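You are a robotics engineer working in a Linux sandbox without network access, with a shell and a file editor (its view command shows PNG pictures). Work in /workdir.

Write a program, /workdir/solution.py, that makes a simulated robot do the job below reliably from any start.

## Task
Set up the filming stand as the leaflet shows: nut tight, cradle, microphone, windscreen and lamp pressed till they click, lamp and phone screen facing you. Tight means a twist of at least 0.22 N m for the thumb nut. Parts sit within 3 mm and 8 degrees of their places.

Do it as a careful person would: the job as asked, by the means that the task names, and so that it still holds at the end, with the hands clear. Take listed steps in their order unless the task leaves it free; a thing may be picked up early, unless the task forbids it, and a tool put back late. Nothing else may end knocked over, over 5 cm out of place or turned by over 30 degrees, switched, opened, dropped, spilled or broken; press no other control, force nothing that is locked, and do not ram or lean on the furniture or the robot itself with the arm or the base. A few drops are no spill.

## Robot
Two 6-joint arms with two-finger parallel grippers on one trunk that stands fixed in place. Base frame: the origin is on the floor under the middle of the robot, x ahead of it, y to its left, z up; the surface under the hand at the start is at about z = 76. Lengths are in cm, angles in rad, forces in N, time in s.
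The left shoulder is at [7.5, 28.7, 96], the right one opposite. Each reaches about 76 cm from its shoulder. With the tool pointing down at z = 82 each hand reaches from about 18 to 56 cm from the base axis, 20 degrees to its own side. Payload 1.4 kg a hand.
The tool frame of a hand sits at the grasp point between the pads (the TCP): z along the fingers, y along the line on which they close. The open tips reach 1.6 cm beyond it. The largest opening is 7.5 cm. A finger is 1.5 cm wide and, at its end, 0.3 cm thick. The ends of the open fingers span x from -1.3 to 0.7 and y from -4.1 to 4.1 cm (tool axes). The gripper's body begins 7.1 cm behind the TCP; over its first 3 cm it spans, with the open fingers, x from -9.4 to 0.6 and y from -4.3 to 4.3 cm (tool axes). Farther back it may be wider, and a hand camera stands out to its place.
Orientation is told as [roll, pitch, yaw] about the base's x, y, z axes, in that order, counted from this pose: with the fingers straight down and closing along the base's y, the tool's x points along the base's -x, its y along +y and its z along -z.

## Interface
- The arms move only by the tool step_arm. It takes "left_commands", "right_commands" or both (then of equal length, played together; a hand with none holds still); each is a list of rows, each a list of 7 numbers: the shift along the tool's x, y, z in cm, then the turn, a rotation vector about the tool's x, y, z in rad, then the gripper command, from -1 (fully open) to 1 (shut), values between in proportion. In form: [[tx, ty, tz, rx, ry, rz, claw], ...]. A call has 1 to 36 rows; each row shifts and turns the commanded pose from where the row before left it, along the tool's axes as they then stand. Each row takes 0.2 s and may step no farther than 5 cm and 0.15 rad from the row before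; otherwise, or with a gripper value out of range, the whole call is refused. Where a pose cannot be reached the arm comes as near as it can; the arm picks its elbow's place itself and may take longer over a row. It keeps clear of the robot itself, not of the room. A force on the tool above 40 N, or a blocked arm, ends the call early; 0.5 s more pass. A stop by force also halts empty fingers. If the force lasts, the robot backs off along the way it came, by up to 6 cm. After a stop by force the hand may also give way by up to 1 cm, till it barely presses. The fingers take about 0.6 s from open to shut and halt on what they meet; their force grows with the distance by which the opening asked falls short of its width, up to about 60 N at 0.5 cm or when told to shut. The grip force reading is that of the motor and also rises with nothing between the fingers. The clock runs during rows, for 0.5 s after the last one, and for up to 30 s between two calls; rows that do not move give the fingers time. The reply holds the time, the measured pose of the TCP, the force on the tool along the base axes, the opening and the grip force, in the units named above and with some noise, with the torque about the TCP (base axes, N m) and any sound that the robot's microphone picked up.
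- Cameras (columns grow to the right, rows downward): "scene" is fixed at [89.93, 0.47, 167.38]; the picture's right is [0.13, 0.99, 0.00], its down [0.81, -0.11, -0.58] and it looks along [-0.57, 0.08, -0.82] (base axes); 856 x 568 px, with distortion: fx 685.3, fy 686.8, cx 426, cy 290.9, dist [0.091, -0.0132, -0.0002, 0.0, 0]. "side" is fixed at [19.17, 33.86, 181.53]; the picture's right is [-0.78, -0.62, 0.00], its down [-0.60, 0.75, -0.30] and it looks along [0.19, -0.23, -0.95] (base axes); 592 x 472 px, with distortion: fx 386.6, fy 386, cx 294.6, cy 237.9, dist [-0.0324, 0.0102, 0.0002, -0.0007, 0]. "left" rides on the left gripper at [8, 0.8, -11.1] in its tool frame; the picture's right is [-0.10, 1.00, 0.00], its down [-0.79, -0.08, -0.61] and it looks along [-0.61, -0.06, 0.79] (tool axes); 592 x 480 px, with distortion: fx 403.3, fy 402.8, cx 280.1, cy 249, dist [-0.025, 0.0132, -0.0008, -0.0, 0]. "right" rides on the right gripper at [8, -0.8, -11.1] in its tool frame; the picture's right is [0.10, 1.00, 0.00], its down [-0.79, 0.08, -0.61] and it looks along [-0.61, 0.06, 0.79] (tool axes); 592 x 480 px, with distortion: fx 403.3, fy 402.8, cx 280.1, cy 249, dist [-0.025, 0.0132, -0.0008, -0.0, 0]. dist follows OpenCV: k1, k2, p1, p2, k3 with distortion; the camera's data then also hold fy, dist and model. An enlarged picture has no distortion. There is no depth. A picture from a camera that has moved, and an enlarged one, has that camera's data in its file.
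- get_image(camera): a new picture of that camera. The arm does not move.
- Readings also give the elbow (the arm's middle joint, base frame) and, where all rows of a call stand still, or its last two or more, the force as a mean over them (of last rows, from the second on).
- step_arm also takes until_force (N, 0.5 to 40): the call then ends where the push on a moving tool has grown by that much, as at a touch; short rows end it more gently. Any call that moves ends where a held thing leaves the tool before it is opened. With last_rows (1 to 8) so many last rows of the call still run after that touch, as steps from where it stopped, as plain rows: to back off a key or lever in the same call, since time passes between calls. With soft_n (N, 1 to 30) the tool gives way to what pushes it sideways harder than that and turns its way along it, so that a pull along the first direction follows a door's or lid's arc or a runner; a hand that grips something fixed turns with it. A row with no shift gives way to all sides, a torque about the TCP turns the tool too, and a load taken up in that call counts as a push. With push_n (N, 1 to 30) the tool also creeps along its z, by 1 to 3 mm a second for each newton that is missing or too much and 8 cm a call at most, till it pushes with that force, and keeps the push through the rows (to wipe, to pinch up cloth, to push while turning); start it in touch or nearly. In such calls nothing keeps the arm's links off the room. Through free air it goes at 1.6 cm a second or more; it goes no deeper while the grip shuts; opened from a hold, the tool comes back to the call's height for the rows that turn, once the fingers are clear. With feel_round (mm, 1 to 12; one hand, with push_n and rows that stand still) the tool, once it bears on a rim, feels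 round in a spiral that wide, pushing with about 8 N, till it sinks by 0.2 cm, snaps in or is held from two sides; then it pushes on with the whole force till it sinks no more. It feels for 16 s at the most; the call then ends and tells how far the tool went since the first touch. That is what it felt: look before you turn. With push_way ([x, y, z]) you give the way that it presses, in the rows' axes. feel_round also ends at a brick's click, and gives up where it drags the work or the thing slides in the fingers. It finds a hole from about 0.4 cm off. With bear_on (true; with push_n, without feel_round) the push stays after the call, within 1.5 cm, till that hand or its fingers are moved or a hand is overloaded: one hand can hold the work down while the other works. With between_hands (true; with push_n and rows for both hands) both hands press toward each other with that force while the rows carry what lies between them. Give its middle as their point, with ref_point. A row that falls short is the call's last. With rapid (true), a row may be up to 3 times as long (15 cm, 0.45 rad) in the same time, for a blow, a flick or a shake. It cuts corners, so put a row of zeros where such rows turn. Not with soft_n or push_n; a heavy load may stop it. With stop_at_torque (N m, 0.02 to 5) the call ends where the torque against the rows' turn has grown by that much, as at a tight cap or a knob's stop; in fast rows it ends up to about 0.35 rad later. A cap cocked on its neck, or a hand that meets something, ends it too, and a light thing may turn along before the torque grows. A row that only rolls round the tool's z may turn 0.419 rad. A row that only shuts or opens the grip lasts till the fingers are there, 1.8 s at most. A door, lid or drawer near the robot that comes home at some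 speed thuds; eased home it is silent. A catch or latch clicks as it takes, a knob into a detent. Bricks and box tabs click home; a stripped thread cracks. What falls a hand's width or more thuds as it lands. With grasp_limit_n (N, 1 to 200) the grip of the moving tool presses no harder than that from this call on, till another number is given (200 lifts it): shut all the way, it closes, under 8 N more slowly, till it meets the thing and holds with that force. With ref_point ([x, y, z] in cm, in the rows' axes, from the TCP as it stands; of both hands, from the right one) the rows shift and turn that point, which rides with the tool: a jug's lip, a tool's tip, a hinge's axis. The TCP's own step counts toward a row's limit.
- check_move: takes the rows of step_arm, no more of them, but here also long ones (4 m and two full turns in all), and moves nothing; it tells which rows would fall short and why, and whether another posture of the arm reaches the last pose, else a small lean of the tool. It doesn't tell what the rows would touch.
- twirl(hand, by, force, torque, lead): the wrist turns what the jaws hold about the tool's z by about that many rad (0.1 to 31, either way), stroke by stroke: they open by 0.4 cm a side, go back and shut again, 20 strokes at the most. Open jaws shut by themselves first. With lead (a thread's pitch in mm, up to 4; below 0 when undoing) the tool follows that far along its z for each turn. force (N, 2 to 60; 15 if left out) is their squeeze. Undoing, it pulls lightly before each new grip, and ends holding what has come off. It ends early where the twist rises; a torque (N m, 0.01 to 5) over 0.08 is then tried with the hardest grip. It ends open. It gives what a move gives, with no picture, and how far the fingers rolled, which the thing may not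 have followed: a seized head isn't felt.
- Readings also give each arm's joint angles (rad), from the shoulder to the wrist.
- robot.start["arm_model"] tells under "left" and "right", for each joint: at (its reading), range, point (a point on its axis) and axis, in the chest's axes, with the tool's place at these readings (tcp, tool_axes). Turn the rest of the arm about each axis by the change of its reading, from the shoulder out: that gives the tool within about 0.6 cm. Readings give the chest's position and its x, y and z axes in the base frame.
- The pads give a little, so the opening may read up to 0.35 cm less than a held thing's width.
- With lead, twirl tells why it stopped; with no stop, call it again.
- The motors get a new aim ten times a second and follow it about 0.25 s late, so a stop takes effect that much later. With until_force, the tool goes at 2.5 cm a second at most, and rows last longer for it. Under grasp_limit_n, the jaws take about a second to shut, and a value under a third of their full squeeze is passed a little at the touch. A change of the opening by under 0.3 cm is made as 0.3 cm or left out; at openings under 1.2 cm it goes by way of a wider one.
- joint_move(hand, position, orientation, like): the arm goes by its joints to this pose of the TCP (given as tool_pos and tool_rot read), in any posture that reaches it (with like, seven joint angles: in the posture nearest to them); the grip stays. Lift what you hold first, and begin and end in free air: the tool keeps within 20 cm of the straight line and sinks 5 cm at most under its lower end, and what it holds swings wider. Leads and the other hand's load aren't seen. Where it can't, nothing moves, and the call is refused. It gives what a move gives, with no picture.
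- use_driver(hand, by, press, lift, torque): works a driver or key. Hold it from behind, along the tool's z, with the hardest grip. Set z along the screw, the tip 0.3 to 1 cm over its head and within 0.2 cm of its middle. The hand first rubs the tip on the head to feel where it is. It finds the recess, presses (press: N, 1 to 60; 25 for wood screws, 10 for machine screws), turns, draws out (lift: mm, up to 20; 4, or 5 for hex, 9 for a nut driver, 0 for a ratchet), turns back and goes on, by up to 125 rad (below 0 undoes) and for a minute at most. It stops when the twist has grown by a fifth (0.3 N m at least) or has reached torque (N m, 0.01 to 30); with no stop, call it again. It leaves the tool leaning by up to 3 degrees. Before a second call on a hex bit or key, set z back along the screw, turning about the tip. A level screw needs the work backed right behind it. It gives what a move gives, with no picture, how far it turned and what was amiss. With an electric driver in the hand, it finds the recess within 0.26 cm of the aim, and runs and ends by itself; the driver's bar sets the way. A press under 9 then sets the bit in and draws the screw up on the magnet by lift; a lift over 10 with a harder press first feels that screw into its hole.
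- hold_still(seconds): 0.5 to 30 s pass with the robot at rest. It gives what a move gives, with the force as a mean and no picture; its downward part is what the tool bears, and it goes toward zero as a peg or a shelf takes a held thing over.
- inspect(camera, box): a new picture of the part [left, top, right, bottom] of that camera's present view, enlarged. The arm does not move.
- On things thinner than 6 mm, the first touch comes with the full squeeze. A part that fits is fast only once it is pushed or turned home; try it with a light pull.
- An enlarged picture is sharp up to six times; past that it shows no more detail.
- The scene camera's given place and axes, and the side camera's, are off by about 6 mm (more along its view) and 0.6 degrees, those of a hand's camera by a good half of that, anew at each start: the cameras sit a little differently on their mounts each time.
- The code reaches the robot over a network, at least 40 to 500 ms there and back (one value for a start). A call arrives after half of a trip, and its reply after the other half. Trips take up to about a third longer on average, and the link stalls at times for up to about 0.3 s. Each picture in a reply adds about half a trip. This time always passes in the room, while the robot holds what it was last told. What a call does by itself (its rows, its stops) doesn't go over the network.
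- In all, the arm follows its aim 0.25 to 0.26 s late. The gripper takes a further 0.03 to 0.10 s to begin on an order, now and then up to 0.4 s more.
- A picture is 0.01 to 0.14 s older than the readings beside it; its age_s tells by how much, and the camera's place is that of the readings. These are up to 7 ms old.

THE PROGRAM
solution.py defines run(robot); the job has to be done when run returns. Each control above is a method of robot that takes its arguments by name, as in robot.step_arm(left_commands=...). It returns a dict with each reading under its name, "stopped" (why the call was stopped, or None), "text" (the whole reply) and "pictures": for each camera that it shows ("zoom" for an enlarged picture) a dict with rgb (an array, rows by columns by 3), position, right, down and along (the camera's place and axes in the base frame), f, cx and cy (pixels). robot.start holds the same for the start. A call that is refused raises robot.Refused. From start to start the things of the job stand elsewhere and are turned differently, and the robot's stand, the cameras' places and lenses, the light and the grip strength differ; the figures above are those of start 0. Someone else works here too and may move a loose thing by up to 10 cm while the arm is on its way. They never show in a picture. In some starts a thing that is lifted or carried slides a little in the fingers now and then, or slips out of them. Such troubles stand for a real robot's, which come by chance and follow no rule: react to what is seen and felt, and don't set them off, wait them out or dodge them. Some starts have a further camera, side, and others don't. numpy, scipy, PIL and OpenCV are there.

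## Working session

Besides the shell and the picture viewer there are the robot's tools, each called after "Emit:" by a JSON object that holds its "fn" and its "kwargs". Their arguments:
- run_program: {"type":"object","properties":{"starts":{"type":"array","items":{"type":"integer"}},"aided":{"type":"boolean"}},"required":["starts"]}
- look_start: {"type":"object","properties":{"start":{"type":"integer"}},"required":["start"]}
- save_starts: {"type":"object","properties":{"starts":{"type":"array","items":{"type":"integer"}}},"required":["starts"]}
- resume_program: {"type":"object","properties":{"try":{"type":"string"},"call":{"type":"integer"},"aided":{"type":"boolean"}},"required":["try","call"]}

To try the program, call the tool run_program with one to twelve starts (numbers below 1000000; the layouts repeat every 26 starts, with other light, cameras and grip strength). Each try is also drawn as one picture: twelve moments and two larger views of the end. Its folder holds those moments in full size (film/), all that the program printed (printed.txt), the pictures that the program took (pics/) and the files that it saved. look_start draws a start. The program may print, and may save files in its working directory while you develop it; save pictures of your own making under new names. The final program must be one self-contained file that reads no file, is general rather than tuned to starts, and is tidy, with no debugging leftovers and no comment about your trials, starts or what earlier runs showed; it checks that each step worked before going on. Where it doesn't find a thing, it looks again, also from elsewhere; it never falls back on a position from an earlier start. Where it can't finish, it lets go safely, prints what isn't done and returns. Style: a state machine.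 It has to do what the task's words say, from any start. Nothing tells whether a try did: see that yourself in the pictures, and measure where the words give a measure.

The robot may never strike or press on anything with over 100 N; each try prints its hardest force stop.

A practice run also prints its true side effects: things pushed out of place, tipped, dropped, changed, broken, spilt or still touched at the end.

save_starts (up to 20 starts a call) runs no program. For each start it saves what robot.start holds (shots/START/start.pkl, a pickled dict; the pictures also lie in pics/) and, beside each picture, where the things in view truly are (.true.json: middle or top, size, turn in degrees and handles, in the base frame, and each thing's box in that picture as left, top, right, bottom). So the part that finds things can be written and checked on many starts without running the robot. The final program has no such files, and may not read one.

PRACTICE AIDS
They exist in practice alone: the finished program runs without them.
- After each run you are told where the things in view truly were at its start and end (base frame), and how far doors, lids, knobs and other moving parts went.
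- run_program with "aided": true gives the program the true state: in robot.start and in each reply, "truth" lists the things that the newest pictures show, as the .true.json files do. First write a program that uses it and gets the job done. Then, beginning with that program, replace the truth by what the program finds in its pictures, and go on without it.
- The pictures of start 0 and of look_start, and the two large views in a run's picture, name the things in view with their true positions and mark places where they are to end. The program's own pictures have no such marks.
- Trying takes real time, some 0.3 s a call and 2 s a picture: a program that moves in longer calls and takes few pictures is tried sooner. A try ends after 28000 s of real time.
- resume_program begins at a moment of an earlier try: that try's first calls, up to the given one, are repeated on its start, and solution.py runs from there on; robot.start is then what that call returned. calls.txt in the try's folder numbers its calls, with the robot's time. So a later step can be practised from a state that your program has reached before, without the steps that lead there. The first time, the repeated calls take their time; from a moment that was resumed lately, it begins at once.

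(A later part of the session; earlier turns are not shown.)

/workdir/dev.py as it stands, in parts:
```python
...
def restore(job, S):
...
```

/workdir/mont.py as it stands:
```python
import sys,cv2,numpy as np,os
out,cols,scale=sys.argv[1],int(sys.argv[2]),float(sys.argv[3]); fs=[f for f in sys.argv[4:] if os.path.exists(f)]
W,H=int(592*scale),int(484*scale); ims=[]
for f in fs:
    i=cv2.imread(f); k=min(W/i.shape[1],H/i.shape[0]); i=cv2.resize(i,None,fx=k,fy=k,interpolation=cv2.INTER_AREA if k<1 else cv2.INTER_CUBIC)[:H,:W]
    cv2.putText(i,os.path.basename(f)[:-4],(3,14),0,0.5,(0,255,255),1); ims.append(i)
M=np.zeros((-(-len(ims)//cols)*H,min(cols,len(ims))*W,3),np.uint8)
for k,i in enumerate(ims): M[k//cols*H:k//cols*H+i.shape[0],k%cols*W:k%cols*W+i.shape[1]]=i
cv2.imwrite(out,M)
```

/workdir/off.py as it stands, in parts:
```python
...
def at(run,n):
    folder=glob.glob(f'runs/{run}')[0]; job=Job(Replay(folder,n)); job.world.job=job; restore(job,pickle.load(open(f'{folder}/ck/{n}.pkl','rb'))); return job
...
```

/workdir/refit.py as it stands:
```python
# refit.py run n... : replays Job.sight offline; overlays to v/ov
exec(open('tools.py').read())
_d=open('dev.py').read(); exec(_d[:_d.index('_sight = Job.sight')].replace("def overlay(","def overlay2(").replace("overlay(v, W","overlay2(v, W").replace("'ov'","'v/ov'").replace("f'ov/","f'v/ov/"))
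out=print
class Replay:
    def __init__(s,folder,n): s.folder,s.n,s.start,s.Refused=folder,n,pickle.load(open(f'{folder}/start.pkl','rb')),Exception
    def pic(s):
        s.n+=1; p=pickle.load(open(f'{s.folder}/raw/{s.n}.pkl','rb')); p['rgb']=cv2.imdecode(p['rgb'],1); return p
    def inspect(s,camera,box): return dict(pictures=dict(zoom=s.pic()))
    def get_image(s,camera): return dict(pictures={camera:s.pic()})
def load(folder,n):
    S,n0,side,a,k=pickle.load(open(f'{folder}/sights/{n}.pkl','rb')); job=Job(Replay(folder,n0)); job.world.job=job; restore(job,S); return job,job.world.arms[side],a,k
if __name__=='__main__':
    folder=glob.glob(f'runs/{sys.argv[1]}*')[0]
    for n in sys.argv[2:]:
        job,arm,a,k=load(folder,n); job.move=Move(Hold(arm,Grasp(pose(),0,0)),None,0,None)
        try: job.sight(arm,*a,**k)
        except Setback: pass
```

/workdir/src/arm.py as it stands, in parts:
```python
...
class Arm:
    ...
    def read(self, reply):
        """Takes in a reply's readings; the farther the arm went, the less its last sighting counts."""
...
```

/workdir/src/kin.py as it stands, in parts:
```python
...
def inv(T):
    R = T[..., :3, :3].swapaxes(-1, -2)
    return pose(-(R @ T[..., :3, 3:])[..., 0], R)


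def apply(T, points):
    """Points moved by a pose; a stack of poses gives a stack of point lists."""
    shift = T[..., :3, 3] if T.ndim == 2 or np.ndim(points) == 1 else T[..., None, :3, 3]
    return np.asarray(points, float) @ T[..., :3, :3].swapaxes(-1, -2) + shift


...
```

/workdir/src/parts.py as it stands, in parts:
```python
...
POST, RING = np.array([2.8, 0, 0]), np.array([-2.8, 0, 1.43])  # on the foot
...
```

```bash
cd /workdir && cat off.py | head -30; cat src/arm.py
```

```text
# helpers: job at a checkpoint, offline
exec(open('refit.py').read().split("if __name__")[0])
def at(run,n):
    folder=glob.glob(f'runs/{run}')[0]; job=Job(Replay(folder,n)); job.world.job=job; restore(job,pickle.load(open(f'{folder}/ck/{n}.pkl','rb'))); return job
def who(W,arm,q,width=None):
    held=[t for t in W.known() if t.parent is arm.hand]; bodies=arm.placed(q[None],arm.width if width is None else width)
    bodies+=[(t.shape,bodies[0][1]@t.value,0.) for t in held]; o=arm.partner; res=[]
    obs=list(zip([t.name for t in W.known()+[W.room] if t not in held]+['trunk'],W.obstacles(held)))+[('other',x) for x in o.obstacles(o.q,o.width)]
    for bn,b in zip('palm f1 f2 upper fore housing load'.split(),bodies):
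        for on,ob in obs:
            g=clearance([b],[ob],2.3)[0]
            if g<2.2: res.append((round(g,2),bn,on))
    return sorted(res)


# ---------------------------------------------------------------- moving the arms

class Setback(Exception):
    """A step went wrong in a way that another try may mend."""


class Arm:
    """One arm. Its joints are springs with friction, so each aim is led by the lag that its joint will show."""
    STIFFNESS = np.array([8000, 8000, 8000, 1000, 1000, 1000])  # N cm / rad
    MOST_WOUND = 0.55  # rad; beyond this the arm counts as blocked

    def __init__(self, robot, belief, side):
        start = robot.start
        self.robot, self.belief, self.side, self.sign = robot, belief, side, 1 if side == 'left' else -1
        self.chain = Chain(start['arm_model'][side], np.array(start['chest position']))
        self.aim = self.read_pose(start)
        mount = inv(self.aim) @ camera_pose(start['pictures'][side])
        self.base = Frame(belief, 'base').loosen(0.1, 0.05, pose(self.chain.points[0]))
        self.flange = Flange(belief, self.base, self.chain, [0.7, 0.7, 0.7, 1.8, 1.8, 2.5])
        self.hand = Frame(belief, 'palm', self.flange, shape=palm_shape(mount), blur=0.3)
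        self.camera = Frame(belief, side, self.hand, mount).loosen(0.25, 0.2)
        self.fingers = [Frame(belief, 'finger', self.hand, shape=finger_shape(s), blur=0.03) for s in (1, -1)]
        self.links = [Frame(belief, 'link', self.base, shape=shape, blur=0.5) for shape in link_shapes(self.chain)]
        self.bodies = [self.hand, *self.fingers, *self.links]
        self.pedestal = Shape(2.0).solid(rod(self.chain.points[0] - 6 * Z, self.chain.points[1], 4.0))
        self.lens = Lens(start['pictures'][side], self.camera)
        self.lag = np.radians([[0, 0.28], [0.12, 0.58], [-0.35, 0.55], [0.15, 0.45], [0.05, 0.33], [0, 0.38]])  # sag, friction
        self.lag_doubt = np.tile(np.diag(np.radians([0.3, 0.15]) ** 2), (6, 1, 1))
        self.claw, self.load, self.clicked = -1.0, np.zeros(6), False
        self.weight, self.centre = 0.0, np.zeros(3)  # of what the hand bears
        self.partner = None
        self.read(start)

    @property
    def q(self):
        return self.flange.reading

    def read_pose(self, reply):
        return pose(reply[self.side + '_tool_pos'], Rotation.from_euler('xyz', reply[self.side + '_tool_rot']).as_matrix() @ TOOL_DOWN)

    def read(self, reply):
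        """Takes in a reply's readings; the farther the arm went, the less its last sighting counts."""
        q = self.chain.inverse(self.read_pose(reply))
        moved = length(q - self.q)
        self.flange.reading, self.width = q, reply[self.side + '_grip_width']
        self.force, self.torque = np.array(reply[self.side + '_wrist_force']), np.array(reply[self.side + '_ft_torque'])
        keep = math.exp(-moved / 0.6 - 0.03 * (moved > 0.001))
        self.hand.value = between(np.eye(4), self.hand.value, keep)
        self.hand.fade(keep)
        self.hand.loosen(0.1 * math.sqrt(1 - keep ** 2), 0.3 * math.sqrt(1 - keep ** 2))
        self.lag_doubt += np.diag([0.004, 0.001]) ** 2 * moved + np.diag([0.0003, 0.0001]) ** 2
        for finger, s in zip(self.fingers, (1, -1)):
            finger.value = pose(Y * s * self.width / 2)
        for link, T in zip(self.links, self.chain.links(q + self.flange.value)[1:]):
            link.value = T
        self.belief.refresh()

    def joints_for(self, T):
        """The readings at which the hand truly has this pose."""
        return self.chain.inverse(inv(self.base.T) @ T @ inv(self.hand.value)) - self.flange.value

    def pose_at(self, q):
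        return self.base.T @ self.chain.forward(q + self.flange.value) @ self.hand.value

    def placed(self, q, width):
        """Palm, fingers and links for a stack of readings: each a shape, its poses and the margin that it needs."""
        hand, links = self.pose_at(q), self.base.T @ self.chain.links(q + self.flange.value)
        fingers = [(f.shape, hand @ pose(np.multiply.outer(s * width / 2, Y)), 0.0) for f, s in zip(self.fingers, (1, -1))]
        return [(self.hand.shape, hand, 0.5), *fingers, *[(link.shape, links[:, k + 1], 0.8) for k, link in enumerate(self.links)]]

    def room(self, q, width, obstacles, most, held=None):
        """How far the arm and what it holds keep from obstacles, and from its own upper links, at a stack of readings."""
        palm, _, _, upper, forearm, _ = bodies = self.placed(q, width)
        load = [(held.shape, palm[1] @ held.value, 0.0)] if held else []
        pairs = (bodies + load, obstacles), (bodies[:3] + load, [upper, (self.pedestal, pose(), 0.8)]), (load, [forearm])
        return np.min([clearance(moving, others, most) for moving, others in pairs if moving], 0)

    def obstacles(self, q, width):
        return [(shape, poses[0], margin + 0.5) for shape, poses, margin in self.placed(q[None], width)]

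    @staticmethod
    def sweep(change):
        """About how far the hand's parts move for a change of the joints."""
        return length(change * [50, 50, 45, 25, 22, 13])

    def send(self, aims, **options):
        """Plays these commanded poses."""
        for first in range(0, len(aims), 36):
            chunk = aims[first:first + 36]
            steps = inv(np.array([self.aim, *chunk[:-1]])) @ chunk
            rows = np.c_[steps[:, :3, 3], rotvec(steps[:, :3, :3]), np.full(len(steps), self.claw)]
            reply = self.robot.step_arm(**{self.side + '_commands': rows.tolist()}, **options)
            self.read(reply)
            if length(self.partner.chain.inverse(self.partner.read_pose(reply)) - self.partner.q) > 0.005:
                self.partner.read(reply)
            self.aim = chunk[-1]
            for sound in re.findall('snap|click|pop', str(reply.get('heard'))):
                self.clicked = sound != 'pop'
            if reply['stopped'] or 'out of reach' in reply['text']:
                self.partner.anchor(reply)
                self.anchor(reply)
                raise Setback(reply['stopped'] or f'the {self.side} hand fell short')

    def anchor(self, reply):
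        """After a call that was cut short, makes the place where the arm stands its commanded pose."""
        self.aim, self.load = self.read_pose(reply), np.zeros(6)
        with contextlib.suppress(self.robot.Refused):
            self.read(self.robot.joint_move(hand=self.side, position=reply[self.side + '_tool_pos'],
                                            orientation=reply[self.side + '_tool_rot'], like=reply[self.side + '_joint angles']))

    def droop(self, q, centre):
        """How far the joints give for each newton that the hand bears at a point of its frame."""
        wrench = np.concatenate(np.broadcast_arrays(Z, np.cross(apply(self.chain.forward(q), centre), Z)), -1)
        return (wrench[..., None, :] @ self.chain.twists(q))[..., 0, :] / self.STIFFNESS

    def take_weight(self, weight, centre):
        """Winds the joints up for a weight at a point, or unwinds them, so that the hand stays where it is."""
        change, self.centre = weight - self.weight, apply(inv(self.hand.T), centre)
        given = change * self.droop(self.q, self.centre)
        if abs(change) > 0.6:
            self.follow([self.q] * 3, np.outer([1 / 3, 2 / 3, 1], given))
            self.load = np.zeros(6)
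        self.weight = weight
        self.belief.covariance[self.flange.slot, self.flange.slot] += np.diag(0.3 * given) ** 2
        self.lag_doubt[:, 0, 0] += (0.2 * given) ** 2

    def follow(self, path, load=None):
        """Follows a path of readings; load is how far the joints are to be wound up against a contact."""
        (sag, friction), droops = self.lag.T, self.weight * self.droop(np.array([self.q, *path]), self.centre)
        before, anchor, last = self.q, self.q, self.chain.inverse(self.aim)
        lead, commands = np.clip(last - self.q - sag - droops[0] - self.load, -friction - 0.004, friction + 0.004), []
        for target, droop, wound in zip(path, droops[1:], np.broadcast_to(0 if load is None else load, np.shape(path))):
            way = np.sign(target - anchor) * (np.abs(target - anchor) > 0.0006)
            least = np.where(np.abs(target - before) < 0.006, np.maximum(friction, way * lead), friction)
            lead, anchor = np.where(way, way * least, lead), np.where(way, target, anchor)
            command = target + sag + droop + lead + wound
            command = np.clip(command, self.chain.limits[:, 0] + 0.01, self.chain.limits[:, 1] - 0.01)
            A, B = self.chain.forward(np.array([last, command]))
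            pieces = 1 + int(max(length(A[:3, 3] - B[:3, 3]) / 4.5, angle_between(A, B) / 7.8))
            commands.extend(np.linspace(last, command, pieces + 1)[1:])
            last = command
        asked, self.load = np.sign(lead) * (anchor - before) * (not self.load.any()), wound
        self.send(self.chain.forward(np.array(commands + [last])))
        if load is None:
            for j in np.flatnonzero(np.maximum(asked, np.sign(lead) * (self.q - before)) > 0.008):
                row = np.array([1, np.sign(lead[j])])
                gain = self.lag_doubt[j] @ row / (row @ self.lag_doubt[j] @ row + 0.002 ** 2)
                self.lag[j] += gain * np.clip(last[j] - self.q[j] - droop[j] - row @ self.lag[j], -0.02, 0.02)
                self.lag_doubt[j] -= np.outer(gain, row @ self.lag_doubt[j])
            self.lag[:, 1] = np.clip(self.lag[:, 1], 0.002, 0.025)

    def travel(self, vias):
        """Goes through these joint angles, easing in and out at each."""
        path = [self.q]
        for via in vias:
            rows = 3 + int(max(self.sweep(via - path[-1]) / 3.2, np.abs(via - path[-1]).max() / 0.085))
            path.extend(path[-1] + np.outer(1 - np.cos(np.linspace(0, math.pi, rows + 1)[1:]), via - path[-1]) / 2)
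        self.follow(np.array(path[1:]))

    def winding(self, force, point, torque=(0, 0, 0)):
        """How far the joints have to be wound up to put this force on a point, and this torque (N cm)."""
        return self.flange.twists().T @ np.r_[force, np.cross(point, force) + torque] / self.STIFFNESS

    def line(self, T, pace=1.0):
        """The readings on a straight way of the hand, with at most this many cm to a row."""
        rows = 1 + int(max(length(T[:3, 3] - self.hand.position), angle_between(T, self.hand.T) / 4) / pace)
        return self.joints_for(between(self.hand.T, T, np.arange(1, rows + 1) / rows))

    def settle(self, T, point=None, within=(0.08, 0.08, 0.2), degrees=1.2, tries=4):
        """Nudges the hand to a pose, till a point that rides with it (by default the TCP) is this near its place.

        A joint never stops just where it should, so each nudge uses only those joints that are worth that scatter."""
        local = np.zeros(3) if point is None else apply(inv(self.hand.T), point)
        scale = 1 / np.r_[np.broadcast_to(within, 3), np.radians([degrees] * 3)]
        for left in range(tries, -1, -1):
            here = apply(self.hand.T, local)
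            error = scale * np.r_[apply(T, local) - here, rotvec(T[:3, :3] @ self.hand.T[:3, :3].T)]
            if length(error) < 1 or not left:
                return length(error) < 1
            if length(error / scale * [1, 1, 1, 10, 10, 10]) > 0.6:
                self.follow(self.line(T, 0.7))
                continue
            effects = scale[:, None] * (adjoint(pose(-here)) @ self.flange.twists())
            choices = []
            for joints in itertools.product((0, 1), repeat=6):
                A = effects * joints
                step = np.linalg.solve(A.T @ A + 2000 * np.eye(6), A.T @ error)
                choices.append((length(error - A @ step) ** 2 + 2000 * step @ step + (A * A).sum() * 0.002 ** 2, step))
            self.follow([self.q + min(choices[1:], key=lambda choice: choice[0])[1]])

    def grip(self, width, force=None):
        self.claw = float(np.clip(1 - 2 * width / OPEN, -1, 1))
        self.send(np.array([self.aim] * (3 if force else 2)), **({'grasp_limit_n': force} if force else {}))
```

```bash
cd /workdir && sed -n '256,266p;324,334p' runs/054_start112/calls.txt | cut -c1-260; ls runs/054_start112/sights | sort -n | tr '\n' ' '
```

```text
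256 574.9 s step_arm
257 579.1 s step_arm
258 581.6 s step_arm
259 588.8 s step_arm
260 590.2 s step_arm
261 595.0 s step_arm
262 595.3 s get_image
263 596.6 s inspect
264 599.1 s step_arm
265 600.9 s step_arm
266 602.4 s step_arm
324 704.0 s step_arm
325 706.9 s step_arm
326 713.9 s step_arm
327 715.4 s step_arm
328 719.9 s step_arm
329 720.2 s get_image
330 721.8 s inspect
331 724.6 s step_arm
332 726.0 s step_arm
333 727.0 s joint_move
334 728.0 s joint_move
11.pkl 14.pkl 17.pkl 24.pkl 27.pkl 33.pkl 38.pkl 42.pkl 46.pkl 49.pkl 51.pkl 57.pkl 60.pkl 66.pkl 77.pkl 82.pkl 86.pkl 89.pkl 92.pkl 99.pkl 106.pkl 112.pkl 119.pkl 126.pkl 129.pkl 131.pkl 161.pkl 188.pkl 195.pkl 202.pkl 217.pkl 250.pkl 253.pkl 255.pkl 263.pkl 276.pkl 315.pkl 317.pkl 320.pkl 330.pkl 340.pkl 343.pkl 346.pkl 356.pkl 366.pkl 371.pkl 373.pkl 375.pkl 380.pkl 382.pkl 388.pkl 393.pkl 396.pkl 398.pkl 402.pkl 405.pkl 411.pkl 420.pkl 430.pkl 435.pkl 438.pkl 440.pkl 445.pkl 449.pkl 455.pkl 461.pkl 470.pkl 475.pkl 478.pkl 480.pkl 486.pkl 489.pkl 495.pkl 502.pkl 508.pkl 512.pkl 515.pkl 517.pkl 524.pkl 531.pkl 537.pkl 543.pkl 547.pkl 552.pkl 554.pkl 557.pkl 562.pkl 569.pkl 575.pkl 581.pkl 589.pkl 
```

```bash
cd /workdir && cat > t40.py <<'EOF'
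exec(open('off.py').read())
# foot pose on the board over time
for folder in sorted(glob.glob(f'runs/{sys.argv[1]}*')):
    run=os.path.basename(folder); ns=sorted(int(os.path.basename(f)[:-4]) for f in glob.glob(folder+'/ck/*.pkl'))
    job=at(run,ns[1]); last=None; line=run+':'
    items=[(n,pickle.load(open(f'{folder}/ck/{n}.pkl','rb'))) for n in ns[1:]]
    for f in glob.glob(folder+'/sights/*.pkl'):
        S,n,*_=pickle.load(open(f,'rb')); items.append((n,S))
    for n,S in sorted(items,key=lambda x:x[0]):
        restore(job,S); W=job.world; R=inv(W.board.T)@W.things['foot'].T
        v=np.r_[apply(R,POST)[:2]*10-[78,0],np.degrees(np.arctan2(R[1,0],R[0,0]))]
        if last is None or np.abs(v-last).max()>0.7: line+=f' {n}:{v.round(1)}'; last=v
    print(line)
EOF
python3 t40.py 054; python3 t40.py 053; python3 t40.py 050
```

```text
054_start111: 9:[ 0.4 -0.   0.1] 59:[0.9 1.  0. ] 65:[0.3 0.1 0. ] 632:[ 0.4  1.2 -0.5] 674:[ 0.  -0.1 -0.1]
054_start112: 6:[-0.2  0.1 -0.1] 276:[-2.7  0.5  3.8] 334:[-11.2   0.4  16.6] 400:[-21.    5.   15.7] 402:[-20.1   4.7  15.8] 408:[-11.4   0.8  16.8] 461:[-11.2   0.1  16.6] 566:[-11.5   0.8  16.9]
054_start113: 9:[ 0.2 -0.4  0.1] 487:[-8.3 -0.2 -0.2] 490:[-8.5  3.5 -0.2] 498:[ 0.4 -0.3 -0. ] 716:[-0.5  0.5 -0.3] 722:[ 0.3 -0.2 -0.1]
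054_start114: 6:[ 0.2  0.1 -0. ]
054_start115: 9:[ 0.3 -0.9  0.2] 28:[0.1 0.1 0. ] 362:[ 0.9 -0.1 -0. ]
054_start116: 9:[ 0.4  0.3 -0.1]
054_start117: 6:[-0.1  0.3 -0.1] 50:[-1.6  1.5  0.1] 87:[0.1 0.2 0.1]
054_start118: 6:[ 0.1 -0.2 -0. ] 29:[-0.1  0.7  0. ] 429:[ 0.1 -0.  -0.2]
054_start119: 6:[-0.1  0.1 -0. ] 70:[0.2 0.9 0.1] 411:[0.1 0.2 0. ]
054_start120: 9:[-0.1 -0.1  0. ] 85:[ 0.5  0.6 -0.1] 438:[-3.   1.7 -0.1] 451:[ 0.1  0.2 -0.1]
053_start101: 10:[ 0.2  0.1 -0.1]
053_start102: 6:[-0.1  0.  -0.1]
053_start103: 8:[ 0.4  0.1 -0.2]
053_start107: 8:[ 0.2 -0.1  0.1] 99:[0.7 0.7 0.1]
053_start92: 10:[ 0.6 -0.3 -0.1] 118:[1.  0.4 0.2] 128:[ 0.2 -0.1  0. ]
053_start99: 8:[ 0.4 -0.2 -0. ]
050_start101: 10:[ 0.2  0.2 -0.1]
050_start102: 6:[-0.   0.  -0.1]
050_start103: 8:[ 0.4  0.1 -0.3] 55:[1.7 1.5 0.2] 62:[0.2 0.4 0.1]
050_start104: 6:[-0.1  0.2  0. ] 151:[0.7 0.2 0. ] 557:[-0.   0.6  0. ]
050_start105: 6:[ 0.   0.2 -0.1] 60:[0.5 0.9 0.3] 212:[ 0.3  0.2 -0. ] 280:[-8.3  2.4  0. ] 282:[-8.4  0.7 -0.2] 296:[ 0.2  0.1 -0.1]
050_start106: 6:[0.4 0.3 0.1] 27:[-0.2  1.3 -0.3] 41:[-0.1  0.3 -0. ] 158:[0.9 1.  0.2] 166:[ 0.1 -0.1  0. ]
050_start107: 8:[ 0.2 -0.1  0.1] 100:[0.6 0.6 0.1] 451:[ 0.  -0.1 -0.2] 493:[ 0.   0.6 -0.2]
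050_start108: 6:[ 0.3 -0.3  0. ] 31:[-0.4  0.5 -0. ] 60:[-7.9  2.8  0. ] 70:[0.4 0.5 0.1] 288:[ 4.8 -0.  -0. ] 306:[ 0.2 -0.2 -0.1] 360:[-7.4  5.1  0.1] 372:[0.3 0.1 0.1]
050_start109: 6:[ 0.2  0.3 -0.1]
050_start110: 6:[ 0.1  0.1 -0.1]
```

```bash
cd /workdir && ls runs/054_start112/ov | awk -F_ '$1>=250 && $1<=356' | tr '\n' ' '; python3 mont.py v/m.png 4 0.55 runs/054_start112/ov/{0255_left,0263_left,0263_right,0276_scene,0320_left,0330_left,0330_side,0340_scene}.jpg
```

```text
0250_left.jpg 0250_scene.jpg 0253_left.jpg 0255_left.jpg 0263_left.jpg 0263_right.jpg 0276_left.jpg 0276_scene.jpg 0315_left.jpg 0315_scene.jpg 0317_left.jpg 0320_left.jpg 0330_left.jpg 0330_side.jpg 0340_left.jpg 0340_scene.jpg 0343_left.jpg 0346_left.jpg 0356_left.jpg 0356_right.jpg 
```

View /workdir/v/m.png

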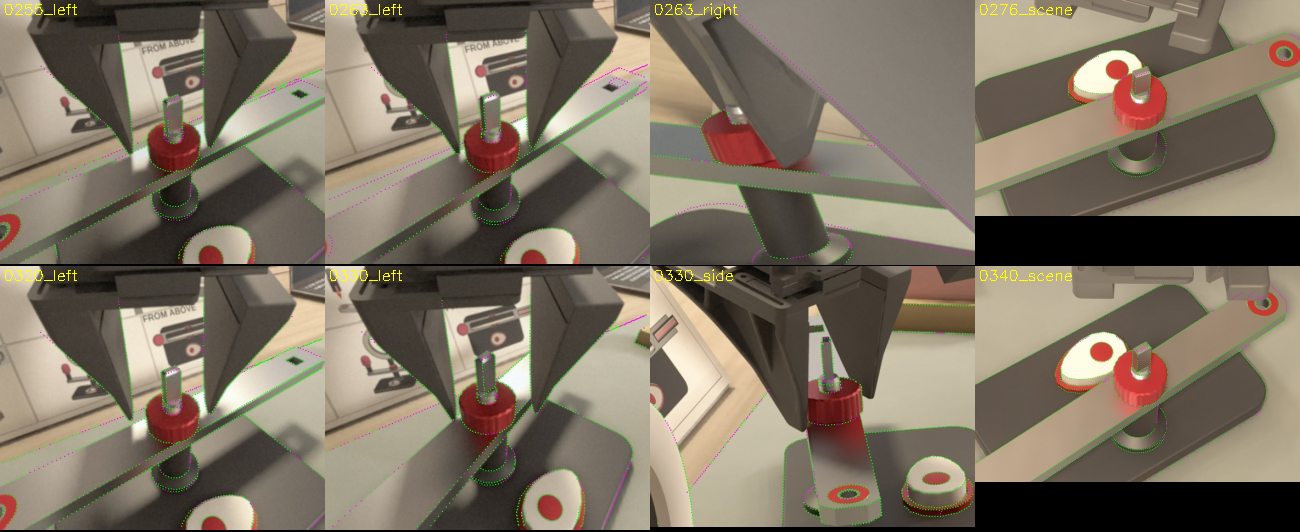

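```bash
cd /workdir && python3 mont.py v/m.png 3 0.8 runs/054_start115/ov/{0567_right,0567_scene,0572_right,0574_right,0579_right,0586_right}.jpg; cat src/world.py
```

```text
# ---------------------------------------------------------------- the scene

TABLE, BOARD = 76.0, 0.9  # height of the top, and thickness of the board on it
SHAPES = dict(foot=foot_shape, remote=remote_shape, bar=bar_shape, nut=nut_shape, cradle=cradle_shape,
              microphone=microphone_shape, windscreen=windscreen_shape, phone=phone_shape, lamp=lamp_shape)
HOLDERS = dict(foot=pose([5, 0, 0]), bar=pose([-12, 1, 1]), phone=pose([7.5, -32, 0]) @ turn(Z, 90), lamp=pose([7, 30, 1.2]))
ROUND = ('nut', 'microphone', 'windscreen')
TWINS = dict(  # turns after which a part looks much the same
    cradle=[half_turn(X, 1.58 * Z)], microphone=[half_turn(X, 2.01 * Z)], phone=[half_turn(X, 7.35 * Z)],
    remote=[half_turn(axis, 0.585 * Z) for axis in (Y, Z)], bar=half_turn(np.eye(3), [0, -2, 0.5]))
SWINGS = [*turn(Y, [-35, 35, -70, 70]), *turn(X, [-25, 25])]  # how a part may have turned in the fingers
Trial = namedtuple('Trial', 'merit fit values covariance')


def headings(thing, rest):
    """The turns about the vertical that tell a lying part's poses apart."""
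    return turn(Z, np.arange(0, 360, 360 if thing.name in ROUND and rest[2, 2] > 0.9 else 15))


def room_shape():
    """The table and the leaflet, in the board's frame."""
    leaflet = np.array([at_height(rectangle(depth, 42.6) + [x, 0], z) for x, depth, z in ((30, 19.5, -0.9), (33, 1.0, 28))])
    return Shape(4.0).solid(box((-20, 60), (-100, 100), (-5, -BOARD))).solid(leaflet)


class World:
    """The arms, the cameras and the things, as far as they have been seen."""

    def __init__(self, robot):
        self.robot, self.belief, self.rng = robot, Belief(), np.random.default_rng(0)
        self.arms = {side: Arm(robot, self.belief, side) for side in HANDS}
        self.arms['right'].partner, self.arms['left'].partner = self.arms.values()
        self.lenses = {side: arm.lens for side, arm in self.arms.items()}
        self.fixed = [name for name in ('scene', 'side') if name in robot.start['pictures']]
        for name in self.fixed:
            picture = robot.start['pictures'][name]
            camera = Frame(self.belief, name, None, camera_pose(picture))
            self.lenses[name] = Lens(picture, camera.loosen([0.6, 0.6, 1.2], 0.6, camera.T))
        self.board = Frame(self.belief, 'board', None, pose([45, 5, TABLE + BOARD]), board_shape())
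        self.room = Frame(self.belief, 'room', self.board, shape=room_shape())
        self.things = {name: Frame(self.belief, name, self.board, HOLDERS.get(name, pose()), make())
                       for name, make in SHAPES.items()}
        self.trunk, self.missing = (trunk_shape(), pose(), 0.0), {self.things[name] for name in RESTS}
        self.first_views, self.distrusted = {}, {thing: [] for thing in self.things.values()}
        self.votes = dict.fromkeys(self.things.values(), math.inf)  # by how much each part's pose is ahead of its twin

    def known(self):
        return [self.board] + [thing for thing in self.things.values() if thing not in self.missing]

    def holder(self, thing):
        return next((arm for arm in self.arms.values() if thing.parent is arm.hand), None)

    def obstacles(self, without=()):
        return [(thing.shape, thing.T, 0.0) for thing in self.known() + [self.room] if thing not in without] + [self.trunk]

    def solids(self):
        return self.known() + [self.room] + [body for arm in self.arms.values() for body in arm.bodies]

    def take(self, name, point=None, radius=0.0):
        """A new view, enlarged round a point if one is given."""
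        lens = self.lenses[name]
        if point is not None:
            middle, depth = lens.project(point)
            half = lens.size * max(1 / 12, radius * lens.f / max(depth, 1) / lens.size[1])
            if half[1] < 0.42 * lens.size[1]:
                middle = np.clip(middle, half, lens.size - half)
                reply = self.robot.inspect(camera=name, box=[int(v) for v in np.r_[middle - half, middle + half]])
                return View(reply['pictures']['zoom'], lens.camera)
        return View(self.robot.get_image(camera=name)['pictures'][name], lens.camera)

    def fit(self, views, bodies, count=3):
        return Fit(self.belief, views, bodies, self.solids()).solve(count)

    def trials(self, frame, bodies, views, doubts, about=None, turned=np.eye(4)):
        """Fits things with ever wider doubts (cm, degrees) of a frame, till the views bear them out; changes nothing."""
        belief, home, covariance, tried = self.belief, self.belief.values(), self.belief.covariance, []
        for shift, degrees in doubts:
            belief.covariance, frame.value = covariance.copy(), frame.value @ turned
            belief.refresh()
            frame.loosen(shift, degrees, about)
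            fit = self.fit(views, bodies)
            tried.append(Trial(fit.quality - 0.05 * len(tried), fit, belief.values(), belief.covariance))
            belief.set(home)
            if fit.quality > 0.62:
                break
        belief.covariance = covariance
        return max(tried, key=lambda trial: trial.merit)

    def adopt(self, trial):
        """Takes up a trial's result if the views bear it out."""
        if trial.fit.quality > 0.3:
            self.belief.covariance = trial.covariance
            self.belief.set(trial.values)
            trial.fit.keep()
        return trial.fit.quality

    def learn(self, view, bodies):
        """Ties a view to things that it shows; where they fit badly, the hand may be off or the foot pushed."""
        arm, foot = self.arms.get(view.camera.name), self.things['foot']
        doubts = [(0, 0), (0.3, 1.0)] if arm and bodies is not arm.fingers else [(0, 0)]
        best = self.trials(arm.hand if arm else view.camera, bodies, [view], doubts)
        if best.fit.share(foot) < 0.45 and best.fit.shares.get(foot, (0, 0))[1] > 25:
            pushed = self.trials(foot, bodies, [view], [([0.8, 0.8, 0], [0, 0, 5])])
            best = pushed if pushed.merit > max(best.merit + 0.08, 0.45) else best
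        return self.adopt(best)

    def look(self, cameras, point=None, radius=0.0, without=None):
        """New views, each tied to the things that it shows, but for one that may have moved."""
        views = []
        for name in cameras:
            own = name in self.arms and point is not None and length(self.arms[name].hand.position - point) < 18
            views.append(self.take(name, None if own else point, radius))
            if own:
                self.learn(views[-1], self.arms[name].fingers)
            self.learn(views[-1], [thing for thing in self.known() if without not in thing.line()])
        return views

    def watchers(self, thing, point, first):
        """The cameras that add the most to a first one's view of a thing round a point, the best first."""
        cloud = apply(thing.T, thing.shape.cloud)
        cloud = cloud[np.argsort(length(cloud - point))[:max(20, (length(cloud - point) < 4).sum())]]
        others, merits = [body for body in self.solids() if body is not thing], {}
        for name, lens in self.lenses.items():
            shown, ray = lens.shows(cloud, others).mean(), point - lens.camera.position
            if name != first and shown > 0.2:
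                across = length(np.cross(unit(ray), unit(point - self.lenses[first].camera.position)))
                merits[name] = shown * (0.3 + across) * min(lens.f / length(ray), 8)
        return sorted(merits, key=merits.get, reverse=True)

    def shown(self, thing, views):
        """The largest share of a thing that one of the views should show."""
        others = [body for body in self.solids() if body is not thing]
        return max(view.shows(apply(thing.T, thing.shape.cloud), others).mean() for view in views)

    def reshape(self, thing):
        """The foam gives in a grip, and springs back."""
        if thing.name == 'windscreen':
            holder = self.holder(thing)
            thing.shape = windscreen_shape(thing.value[1, :3] * (np.clip(0.96 - holder.width / 3.4, 0, 0.5) if holder else 0))

    def measure(self, thing, views, doubts, about=None):
        """Fits a thing anew; gives how well the views bear it out, and whether it turned out to lie end for end."""
        about = pose(apply(thing.T, thing.shape.middle)) if about is None else about
        self.reshape(thing)
        best, turned = self.trials(thing, [thing], views, doubts, about), False
        if self.holder(thing) and len(views) > 1 and best.fit.quality < 0.62:
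            shifted = self.trials(thing.parent, [thing], views, [(0.5, 2.0)], about)
            best = shifted if shifted.merit > best.merit + 0.03 else best
            for swing in SWINGS if best.fit.quality < 0.45 else ():
                swung = self.trials(thing, [thing], views, doubts[-1:], about, inv(thing.value) @ swing @ thing.value)
                best = swung if swung.merit > max(best.merit + 0.15, 0.5) else best
        if thing.name in TWINS and self.votes[thing] < 150:
            twin = max((self.trials(thing, [thing], views, doubts, about, T) for T in TWINS[thing.name]), key=lambda t: t.fit.support(thing))
            votes = self.votes[thing] + best.fit.support(thing) - twin.fit.support(thing)
            turned = votes < -1 and twin.fit.quality > 0.3
            best, self.votes[thing] = (twin, -votes) if turned else (best, max(votes, -1))
        return self.adopt(best), turned

    def find_board(self, views):
        """Searches the table within the arms' reach for the board with the things in its holders."""
        doubts, tried = self.belief.covariance.copy(), []
        for x, y in itertools.product((35, 45, 55), (-9, 0, 9, 18)):
            self.board.put(None, pose([x, y, TABLE + BOARD])).loosen([4, 4, 0.3], [0.1, 0.1, 2])
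            fit = self.fit(views[:1], self.known(), 1)
            tried.append((fit.quality, self.board.T))
            fit.drop()
        self.belief.covariance = doubts
        self.board.put(None, max(tried, key=lambda t: t[0])[1]).loosen([1.5, 1.5, 0.3], [0.1, 0.1, 1])
        if self.learn(views[0], self.known()) < 0.3:
            return False
        for view in views[1:]:
            self.learn(view, self.known())
        for name in HOLDERS:
            self.things[name].loosen([0.06, 0.06, 0.02], [0.3, 0.3, 0.4])
        return True

    def rest(self, thing, T, shift=0.5, degrees=8.0, lean=0.3):
        """Takes a thing to lie about there; a round one on its side is rolled so that its x points down."""
        self.missing.discard(thing)
        if thing.name in ROUND and abs(T[2, 2]) < 0.8:
            T = T @ turn(Z, math.degrees(math.atan2(-T[2, 1], -T[2, 0])))
        about = pose(apply(T, thing.shape.cloud.mean(0)))
        self.reshape(thing.put(self.board, T).loosen([shift, shift, lean / 15], [lean, lean, degrees], about))

    def distrust(self, thing):
        """Takes a thing to be missing, and less likely to be found in the same pose."""
        self.missing.add(thing)
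        self.distrusted[thing].append(thing.T)
```

View /workdir/v/m.png

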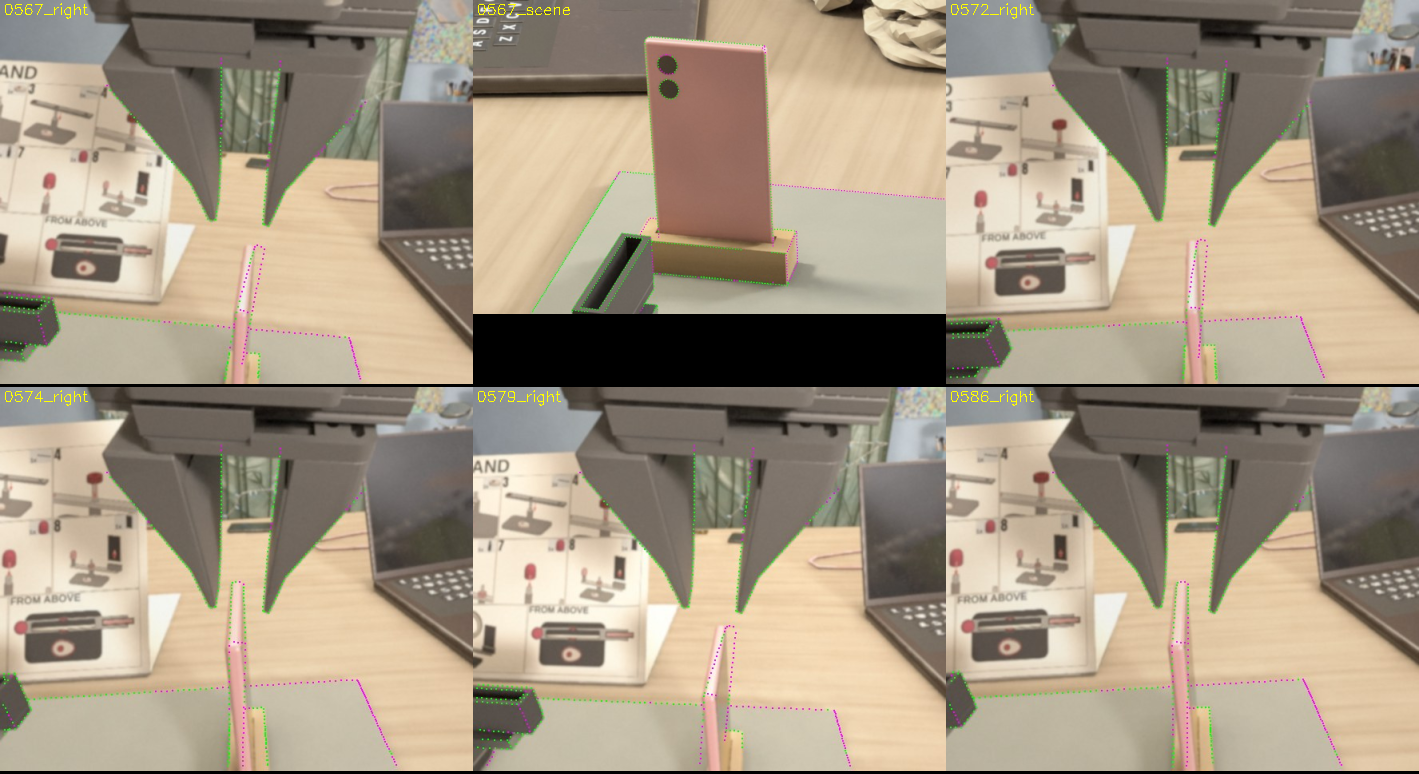

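```bash
cd /workdir && cat src/vision.py && cat refit.py
```

```text
# ---------------------------------------------------------------- seeing

EDGE_NOISE, SLACKS = 1.2, (24, 14, 8, 4, 2)  # pixels
MODEL_FLAWS = np.array([0.025] * 3 + [0.004] * 3)  # cm and rad


def camera_pose(picture):
    u, _, vt = np.linalg.svd(np.c_[picture['right'], picture['down'], picture['along']])
    return pose(picture['position'], u @ vt)


class Lens:
    """The geometry of a picture from a camera frame."""

    def __init__(self, picture, camera):
        self.camera, self.f, self.size = camera, float(picture['f']), np.array(np.shape(picture['rgb'])[1::-1])
        self.centre = np.array([picture['cx'], picture['cy']], float) - 0.5

    def project(self, points):
        p = apply(inv(self.camera.T), points)
        return self.centre + self.f * p[..., :2] / np.maximum(p[..., 2:], 0.5), p[..., 2]

    def shows(self, points, others=(), border=4):
        """Which points lie in the picture with none of the other things before them."""
        uv, depth = self.project(points)
        shown = (depth > 3) & (uv > border).all(-1) & (uv < self.size - 1 - border).all(-1)
        for other in others:
            seen, back = np.flatnonzero(shown), inv(other.T)
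            shown[seen] = ~other.shape.hides(apply(back, self.camera.position), apply(back, points[seen]), other.blur)
        return shown

    def free_of(self, bodies, grounds=()):
        """Which pixels show none of these bodies, or only the plates of those that are grounds."""
        free = np.ones(self.size[::-1], np.uint8)
        for body in bodies:
            for corners in body.shape.corners[body in grounds:]:
                uv, depth = self.project(apply(body.T, corners))
                if depth.min() > 1:
                    cv2.fillConvexPoly(free, cv2.convexHull(np.clip(uv, -9000, 9000).astype(np.int32)), 0)
        return free


class View(Lens):
    """One picture, without distortion."""

    def __init__(self, picture, camera):
        super().__init__(picture, camera)
        rgb = np.asarray(picture['rgb'], np.uint8)
        if 'dist' in picture:
            lens = lambda fy: np.array([[self.f, 0, self.centre[0]], [0, fy, self.centre[1]], [0, 0, 1]])
            maps = cv2.initUndistortRectifyMap(lens(picture.get('fy', self.f)), np.array(picture['dist'], float), None,
                                               lens(self.f), tuple(map(int, self.size)), cv2.CV_32FC1)
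            rgb = cv2.remap(rgb, *maps, cv2.INTER_CUBIC, borderMode=cv2.BORDER_REPLICATE)
        self.rgb = cv2.GaussianBlur(rgb.astype(np.float32), (0, 0), 0.7)
        self.maps = {}

    def colours(self, uv):
        flat = np.asarray(uv, np.float32).reshape(-1, uv.shape[-2], 2)
        return cv2.remap(self.rgb, flat, None, cv2.INTER_LINEAR, borderMode=cv2.BORDER_REPLICATE).reshape(*uv.shape[:-1], 3)

    def slopes(self):
        """The gradients of brightness and of redness, each with how much it counts."""
        log, slopes = np.log(cv2.GaussianBlur(self.rgb, (0, 0), 0.7) + 14), []
        for channel, faint in ((log.mean(2), 0.035), ((log[..., 0] - log[..., 1]) * 1.5, 0.05)):
            size, angle = cv2.cartToPolar(*(cv2.Sobel(channel, cv2.CV_32F, *d) / 8 for d in ((1, 0), (0, 1))))
            slopes.append((np.uint8(angle * 40.7), np.uint8(255 * size ** 2 / (size ** 2 + faint ** 2))))
        return slopes

    def response(self, kind, direction):
        """For each slack, how well the pixels show an edge of this kind (0 any, 1 brighter, 2 redder) and direction."""
        if (kind, direction) not in self.maps:
            cosine = np.cos((np.arange(256) + 0.5) / 40.7 - direction * math.pi / 8)
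            aligned = np.uint8(255 * (np.maximum(cosine, 0) if kind else cosine) ** 6)
            sharp = np.maximum.reduce([cv2.multiply(cv2.LUT(angle, aligned), size, scale=1 / 255)
                                       for angle, size in (self.slopes[kind - 1:kind] if kind else self.slopes)])
            self.maps[kind, direction] = maps = {}
            for slack in SLACKS:
                wide = cv2.dilate(sharp, np.ones((slack + 1, slack + 1), np.uint8))
                maps[slack] = cv2.GaussianBlur(cv2.resize(wide, None, fx=2 / slack, fy=2 / slack, interpolation=cv2.INTER_AREA), (0, 0), 1)
        return self.maps[kind, direction]


class Outline:
    """The points of a thing's edges that a view should show."""

    def __init__(self, view, body, others=(), spacing=7.0, border=4):
        self.view, self.body, shape = view, body, body.shape
        eye = apply(inv(body.T), view.camera.position)
        facing = np.einsum('nkc,nc->nk', shape.normals, unit(eye - shape.ends.mean(1)))
        front = facing > 0
        contour = front[:, 0] != front[:, 1]
        keep = np.flatnonzero(contour | (shape.drawn & (facing.min(1) > 0.1)))
        ends = apply(inv(view.camera.T) @ body.T, shape.ends[keep])
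        depth = np.maximum(ends[..., 2].mean(1), 8)
        spans = view.f * length(np.cross(ends[:, 1] - ends[:, 0], unit(ends.mean(1)))) / depth + 1e-9
        total = np.r_[0, np.cumsum(spans)]
        marks = np.arange(spacing / 2, total[-1], spacing)
        k = np.searchsorted(total, marks) - 1
        a, b = shape.ends[keep[k], 0], shape.ends[keep[k], 1]
        points = a + (b - a) * ((marks - total[k]) / spans[k])[:, None]
        seen = np.flatnonzero(view.shows(apply(body.T, points), [o for o in others if o is not body], border))
        seen = seen[~shape.hides(eye, points[seen])]
        edge = keep[k[seen]]
        self.points, self.tangents = points[seen], unit(b - a)[seen]
        contrast = (TONES[shape.tones[edge]] * (front[edge] * [1, -1])[..., None]).sum(1)
        self.kind = np.where(contrast[:, 1] != 0, 2, np.where(contrast[:, 0] != 0, 1, 0))
        self.sign = np.where(np.where(self.kind == 2, contrast[:, 1], contrast[:, 0]) < 0, -1.0, 1.0)
        self.weight, self.telling = np.where(contour[edge] | (self.kind > 0), 1.0, 0.4), edge >= shape.plain

    def __len__(self):
        return len(self.points)

    def place(self):
        """Pixels, edge normals (toward the brighter or redder side) and pixel motion for a twist of the thing."""
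        world = apply(self.body.T, self.points)
        self.uv, depth = self.view.project(world)
        axes = self.view.camera.T[:3, :3].T
        slope = (self.uv - self.view.centre)[..., None] * axes[2]
        motion = (self.view.f * axes[:2] - slope) / np.maximum(depth, 0.5)[:, None, None]
        self.motion = np.concatenate([motion, -motion @ skew(world)], 2)
        along = unit(np.einsum('nij,nj->ni', motion, self.tangents @ self.body.T[:3, :3].T))
        self.normal = np.c_[along[:, 1], -along[:, 0]] * self.sign[:, None]
        return self

    def candidates(self, reach):
        """The strongest edges across each point: their pixels and strengths."""
        across = np.arange(-reach - 2, reach + 3.0)
        along = np.array([-2.0, 0, 2])[:, None, None, None] * np.c_[-self.normal[:, 1], self.normal[:, 0]][:, None]
        colour = self.view.colours(self.uv[:, None] + across[:, None] * self.normal[:, None] + along).mean(0)
        step, level = colour[:, 2:] - colour[:, :-2], (colour[:, 2:] + colour[:, :-2]) / 2
        size, change = length(step), step / (level + 14)
        agrees = np.where(self.kind[:, None] == 2, change[..., 0] - change[..., 1], change.sum(2)) > 0
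        contrast = length(change)[:, 1:-1]
        before, here, after = size[:, :-2], size[:, 1:-1], size[:, 2:]
        strength = contrast ** 2 / (contrast ** 2 + 0.11 ** 2) * ((here >= before) & (here > after) & (here > 3.5))
        strength *= np.where(agrees[:, 1:-1] | (self.kind[:, None] == 0), 1.0, np.where(self.kind == 1, 0.4, 0.1)[:, None])
        offset = across[2:-2] + 0.5 * (before - after) / np.minimum(before - 2 * here + after, -1e-6) * (strength > 0)
        best = np.argsort(-strength, 1)[:, :4]
        self.strengths = np.take_along_axis(strength, best, 1)
        self.found = self.uv[:, None] + np.take_along_axis(offset, best, 1)[..., None] * self.normal[:, None]
        return self

    def misfit(self, tolerance):
        """Distance to the likeliest edge (pixels), and how far it is to be trusted."""
        gaps = ((self.found - self.uv[:, None]) * self.normal[:, None]).sum(2)
        trust = self.strengths / (1 + (gaps / tolerance) ** 2) ** 2
        rows, best = np.arange(len(gaps)), trust.argmax(1)
        return gaps[rows, best], trust[rows, best]


class Fit:
    """Changes the belief, within its doubts, till the things' edges lie on those in the views."""

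    def __init__(self, belief, views, bodies, others=()):
        self.belief, self.home, self.others = belief, belief.values(), others
        self.pairs = [(v, b) for v in views for b in bodies if len(Outline(v, b, others, 9.0, -15)) > 2]
        doubts, ways = np.linalg.eigh(belief.covariance)
        root = ways * np.sqrt(np.maximum(doubts, 0))
        twists = [(b.jacobian() - v.camera.jacobian()) @ root for v, b in self.pairs]
        _, sizes, ways = np.linalg.svd(np.vstack([np.zeros((1, len(root))), *twists]), full_matrices=False)
        ways = ways[:max(1, (sizes > 1e-6).sum())].T
        self.root, self.twists = root @ ways, {pair: t @ ways for pair, t in zip(self.pairs, twists)}
        self.state = np.zeros(ways.shape[1])
        self.quality, self.shares, self.evidence = 0.0, {}, {}

    def set(self, state):
        self.state = state
        self.belief.set(self.home, self.root @ state)

    def outlines(self, spacing, border=4):
        made = (Outline(view, body, self.others, spacing, border) for view, body in self.pairs)
        return [o.place() for o in made if len(o) > 1]

    def guesses(self, count):
        """Likely states from a random search that narrows step by step."""
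        rng, parts, outlines = np.random.default_rng(0), [], self.outlines(7.0, -15)
        for o in outlines:
            pick = np.flatnonzero(rng.random(len(o)) < max(320 / sum(map(len, outlines)), 25 / len(o)))
            direction = np.round(np.arctan2(o.normal[:, 1], o.normal[:, 0]) * 8 / math.pi).astype(int)
            group = o.kind * 16 + direction % np.where(o.kind, 16, 8)
            parts.append((o.view, o.uv[pick], o.motion[pick] @ self.twists[o.view, o.body], group[pick], o.weight[pick]))
        if not parts:
            return []
        rows = np.vstack([part[2].reshape(-1, len(self.state)) for part in parts])
        spread, ways = np.linalg.eigh(rows.T @ rows / len(rows))
        spread = np.sqrt(np.maximum(spread, 1e-9))
        if spread.max() < 1.5:
            return []
        spread, ways = spread[spread > 0.8], ways[:, spread > 0.8]
        states = np.vstack([0 * spread, 1.2 * rng.standard_normal((2500, len(spread)))])
        for slack in [s for s in SLACKS if s < max(0.7 * spread.max(), 5)]:
            scores = np.zeros(len(states))
            for view, uv, jacobian, groups, weight in parts:
                moved = (uv[..., None] + jacobian @ ways @ states.T + 0.5) / (slack // 2)
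                for g in np.unique(groups):
                    image, k = view.response(g // 16, g % 16)[slack], groups == g
                    u, v = moved[k, 0].astype(int), moved[k, 1].astype(int)
                    inside = (u >= 0) & (v >= 0) & (u < image.shape[1]) & (v < image.shape[0])
                    scores += weight[k] @ np.where(inside, image[v * inside, u * inside], 50) / 255
            scores = scores / sum(part[4].sum() for part in parts) - 0.006 * (states ** 2).sum(1)
            order = np.argsort(-scores)[:400]
            pixels, free, kept = states[order] * spread, np.ones(len(order), bool), []
            while free.any() and len(kept) < 24:
                kept.append(np.argmax(free))
                free &= length(pixels - pixels[kept[-1]]) > max(0.5 * slack, 2.5)
            best = states[order[kept]]
            jitter = rng.standard_normal((60, *best.shape)) * np.minimum(0.4 * slack / spread, 0.6)
            states = np.vstack([best, *(best + jitter * rng.uniform(0.3, 1.2, (60, 1, 1)))])
        return list(best[:count] @ ways.T)

    def refine(self, tolerances, spacing):
        """Robust least squares from the present state; gives the share of the edges that is borne out."""
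        self.quality, self.shares = 0.0, {}
        for tolerance in tolerances:
            outlines = [o.candidates(int(2 * tolerance + 2)) for o in self.outlines(spacing)]
            for _ in range(3):
                information, pull, self.evidence = np.eye(len(self.state)), -self.state, {}
                for o in outlines:
                    (gaps, trust), twists = o.misfit(tolerance), self.twists[o.view, o.body]
                    rows = np.einsum('ni,nij->nj', o.normal, o.motion)
                    weighted = rows.T * trust * o.weight * spacing / 7 / (EDGE_NOISE * tolerance) ** 2
                    self.evidence[o] = weighted @ rows
                    information, pull = information + twists.T @ self.evidence[o] @ twists, pull + twists.T @ weighted @ gaps
                self.set(self.state + np.linalg.solve(information, pull))
                outlines = [o.place() for o in outlines]
        for o in outlines:
            trust = o.misfit(1.8)[1]
            self.shares[o.body] = self.shares.get(o.body, 0) + np.array([trust, np.ones(len(o)), (trust - 0.3) * o.telling]) @ o.weight
        got, of, _ = sum(self.shares.values(), np.zeros(3))
        self.quality = got / (of + 4)
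        return self.quality

    def solve(self, count=3):
        """Searches, refines the best guesses and keeps the one that the views bear out best."""
        results = []
        for guess in [self.state, *self.guesses(count)]:
            self.set(guess)
            results.append((self.refine((3.5, 2.0, 1.3), 12.0) - 0.003 * self.state @ self.state, self.state))
        self.set(max(results, key=lambda r: r[0])[1])
        self.refine((1.6, 1.0), 6.0)
        return self

    def share(self, body):
        got, of, _ = self.shares.get(body, (0, 0, 0))
        return got / (of + 4)

    def support(self, body):
        """How many more of a thing's telling edge points are borne out than would be by chance."""
        return self.shares.get(body, (0, 0, 0))[2]

    def keep(self):
        """Lessens the belief's doubts by what the views told; no view of a thing is trusted beyond its model."""
        information = np.eye(len(self.state))
        for o, evidence in self.evidence.items():
            flaws, twists = adjoint(pose(apply(o.body.T, o.points.mean(0)))) * MODEL_FLAWS, self.twists[o.view, o.body]
            information += twists.T @ np.linalg.solve(np.eye(6) + evidence @ flaws @ flaws.T, evidence) @ twists
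        self.belief.covariance -= self.root @ (np.eye(len(self.state)) - np.linalg.inv(information)) @ self.root.T

    def drop(self):
        self.belief.set(self.home)
# refit.py run n... : replays Job.sight offline; overlays to v/ov
exec(open('tools.py').read())
_d=open('dev.py').read(); exec(_d[:_d.index('_sight = Job.sight')].replace("def overlay(","def overlay2(").replace("overlay(v, W","overlay2(v, W").replace("'ov'","'v/ov'").replace("f'ov/","f'v/ov/"))
out=print
class Replay:
    def __init__(s,folder,n): s.folder,s.n,s.start,s.Refused=folder,n,pickle.load(open(f'{folder}/start.pkl','rb')),Exception
    def pic(s):
        s.n+=1; p=pickle.load(open(f'{s.folder}/raw/{s.n}.pkl','rb')); p['rgb']=cv2.imdecode(p['rgb'],1); return p
    def inspect(s,camera,box): return dict(pictures=dict(zoom=s.pic()))
    def get_image(s,camera): return dict(pictures={camera:s.pic()})
def load(folder,n):
    S,n0,side,a,k=pickle.load(open(f'{folder}/sights/{n}.pkl','rb')); job=Job(Replay(folder,n0)); job.world.job=job; restore(job,S); return job,job.world.arms[side],a,k
if __name__=='__main__':
    folder=glob.glob(f'runs/{sys.argv[1]}*')[0]
    for n in sys.argv[2:]:
        job,arm,a,k=load(folder,n); job.move=Move(Hold(arm,Grasp(pose(),0,0)),None,0,None)
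        try: job.sight(arm,*a,**k)
        except Setback: pass
```

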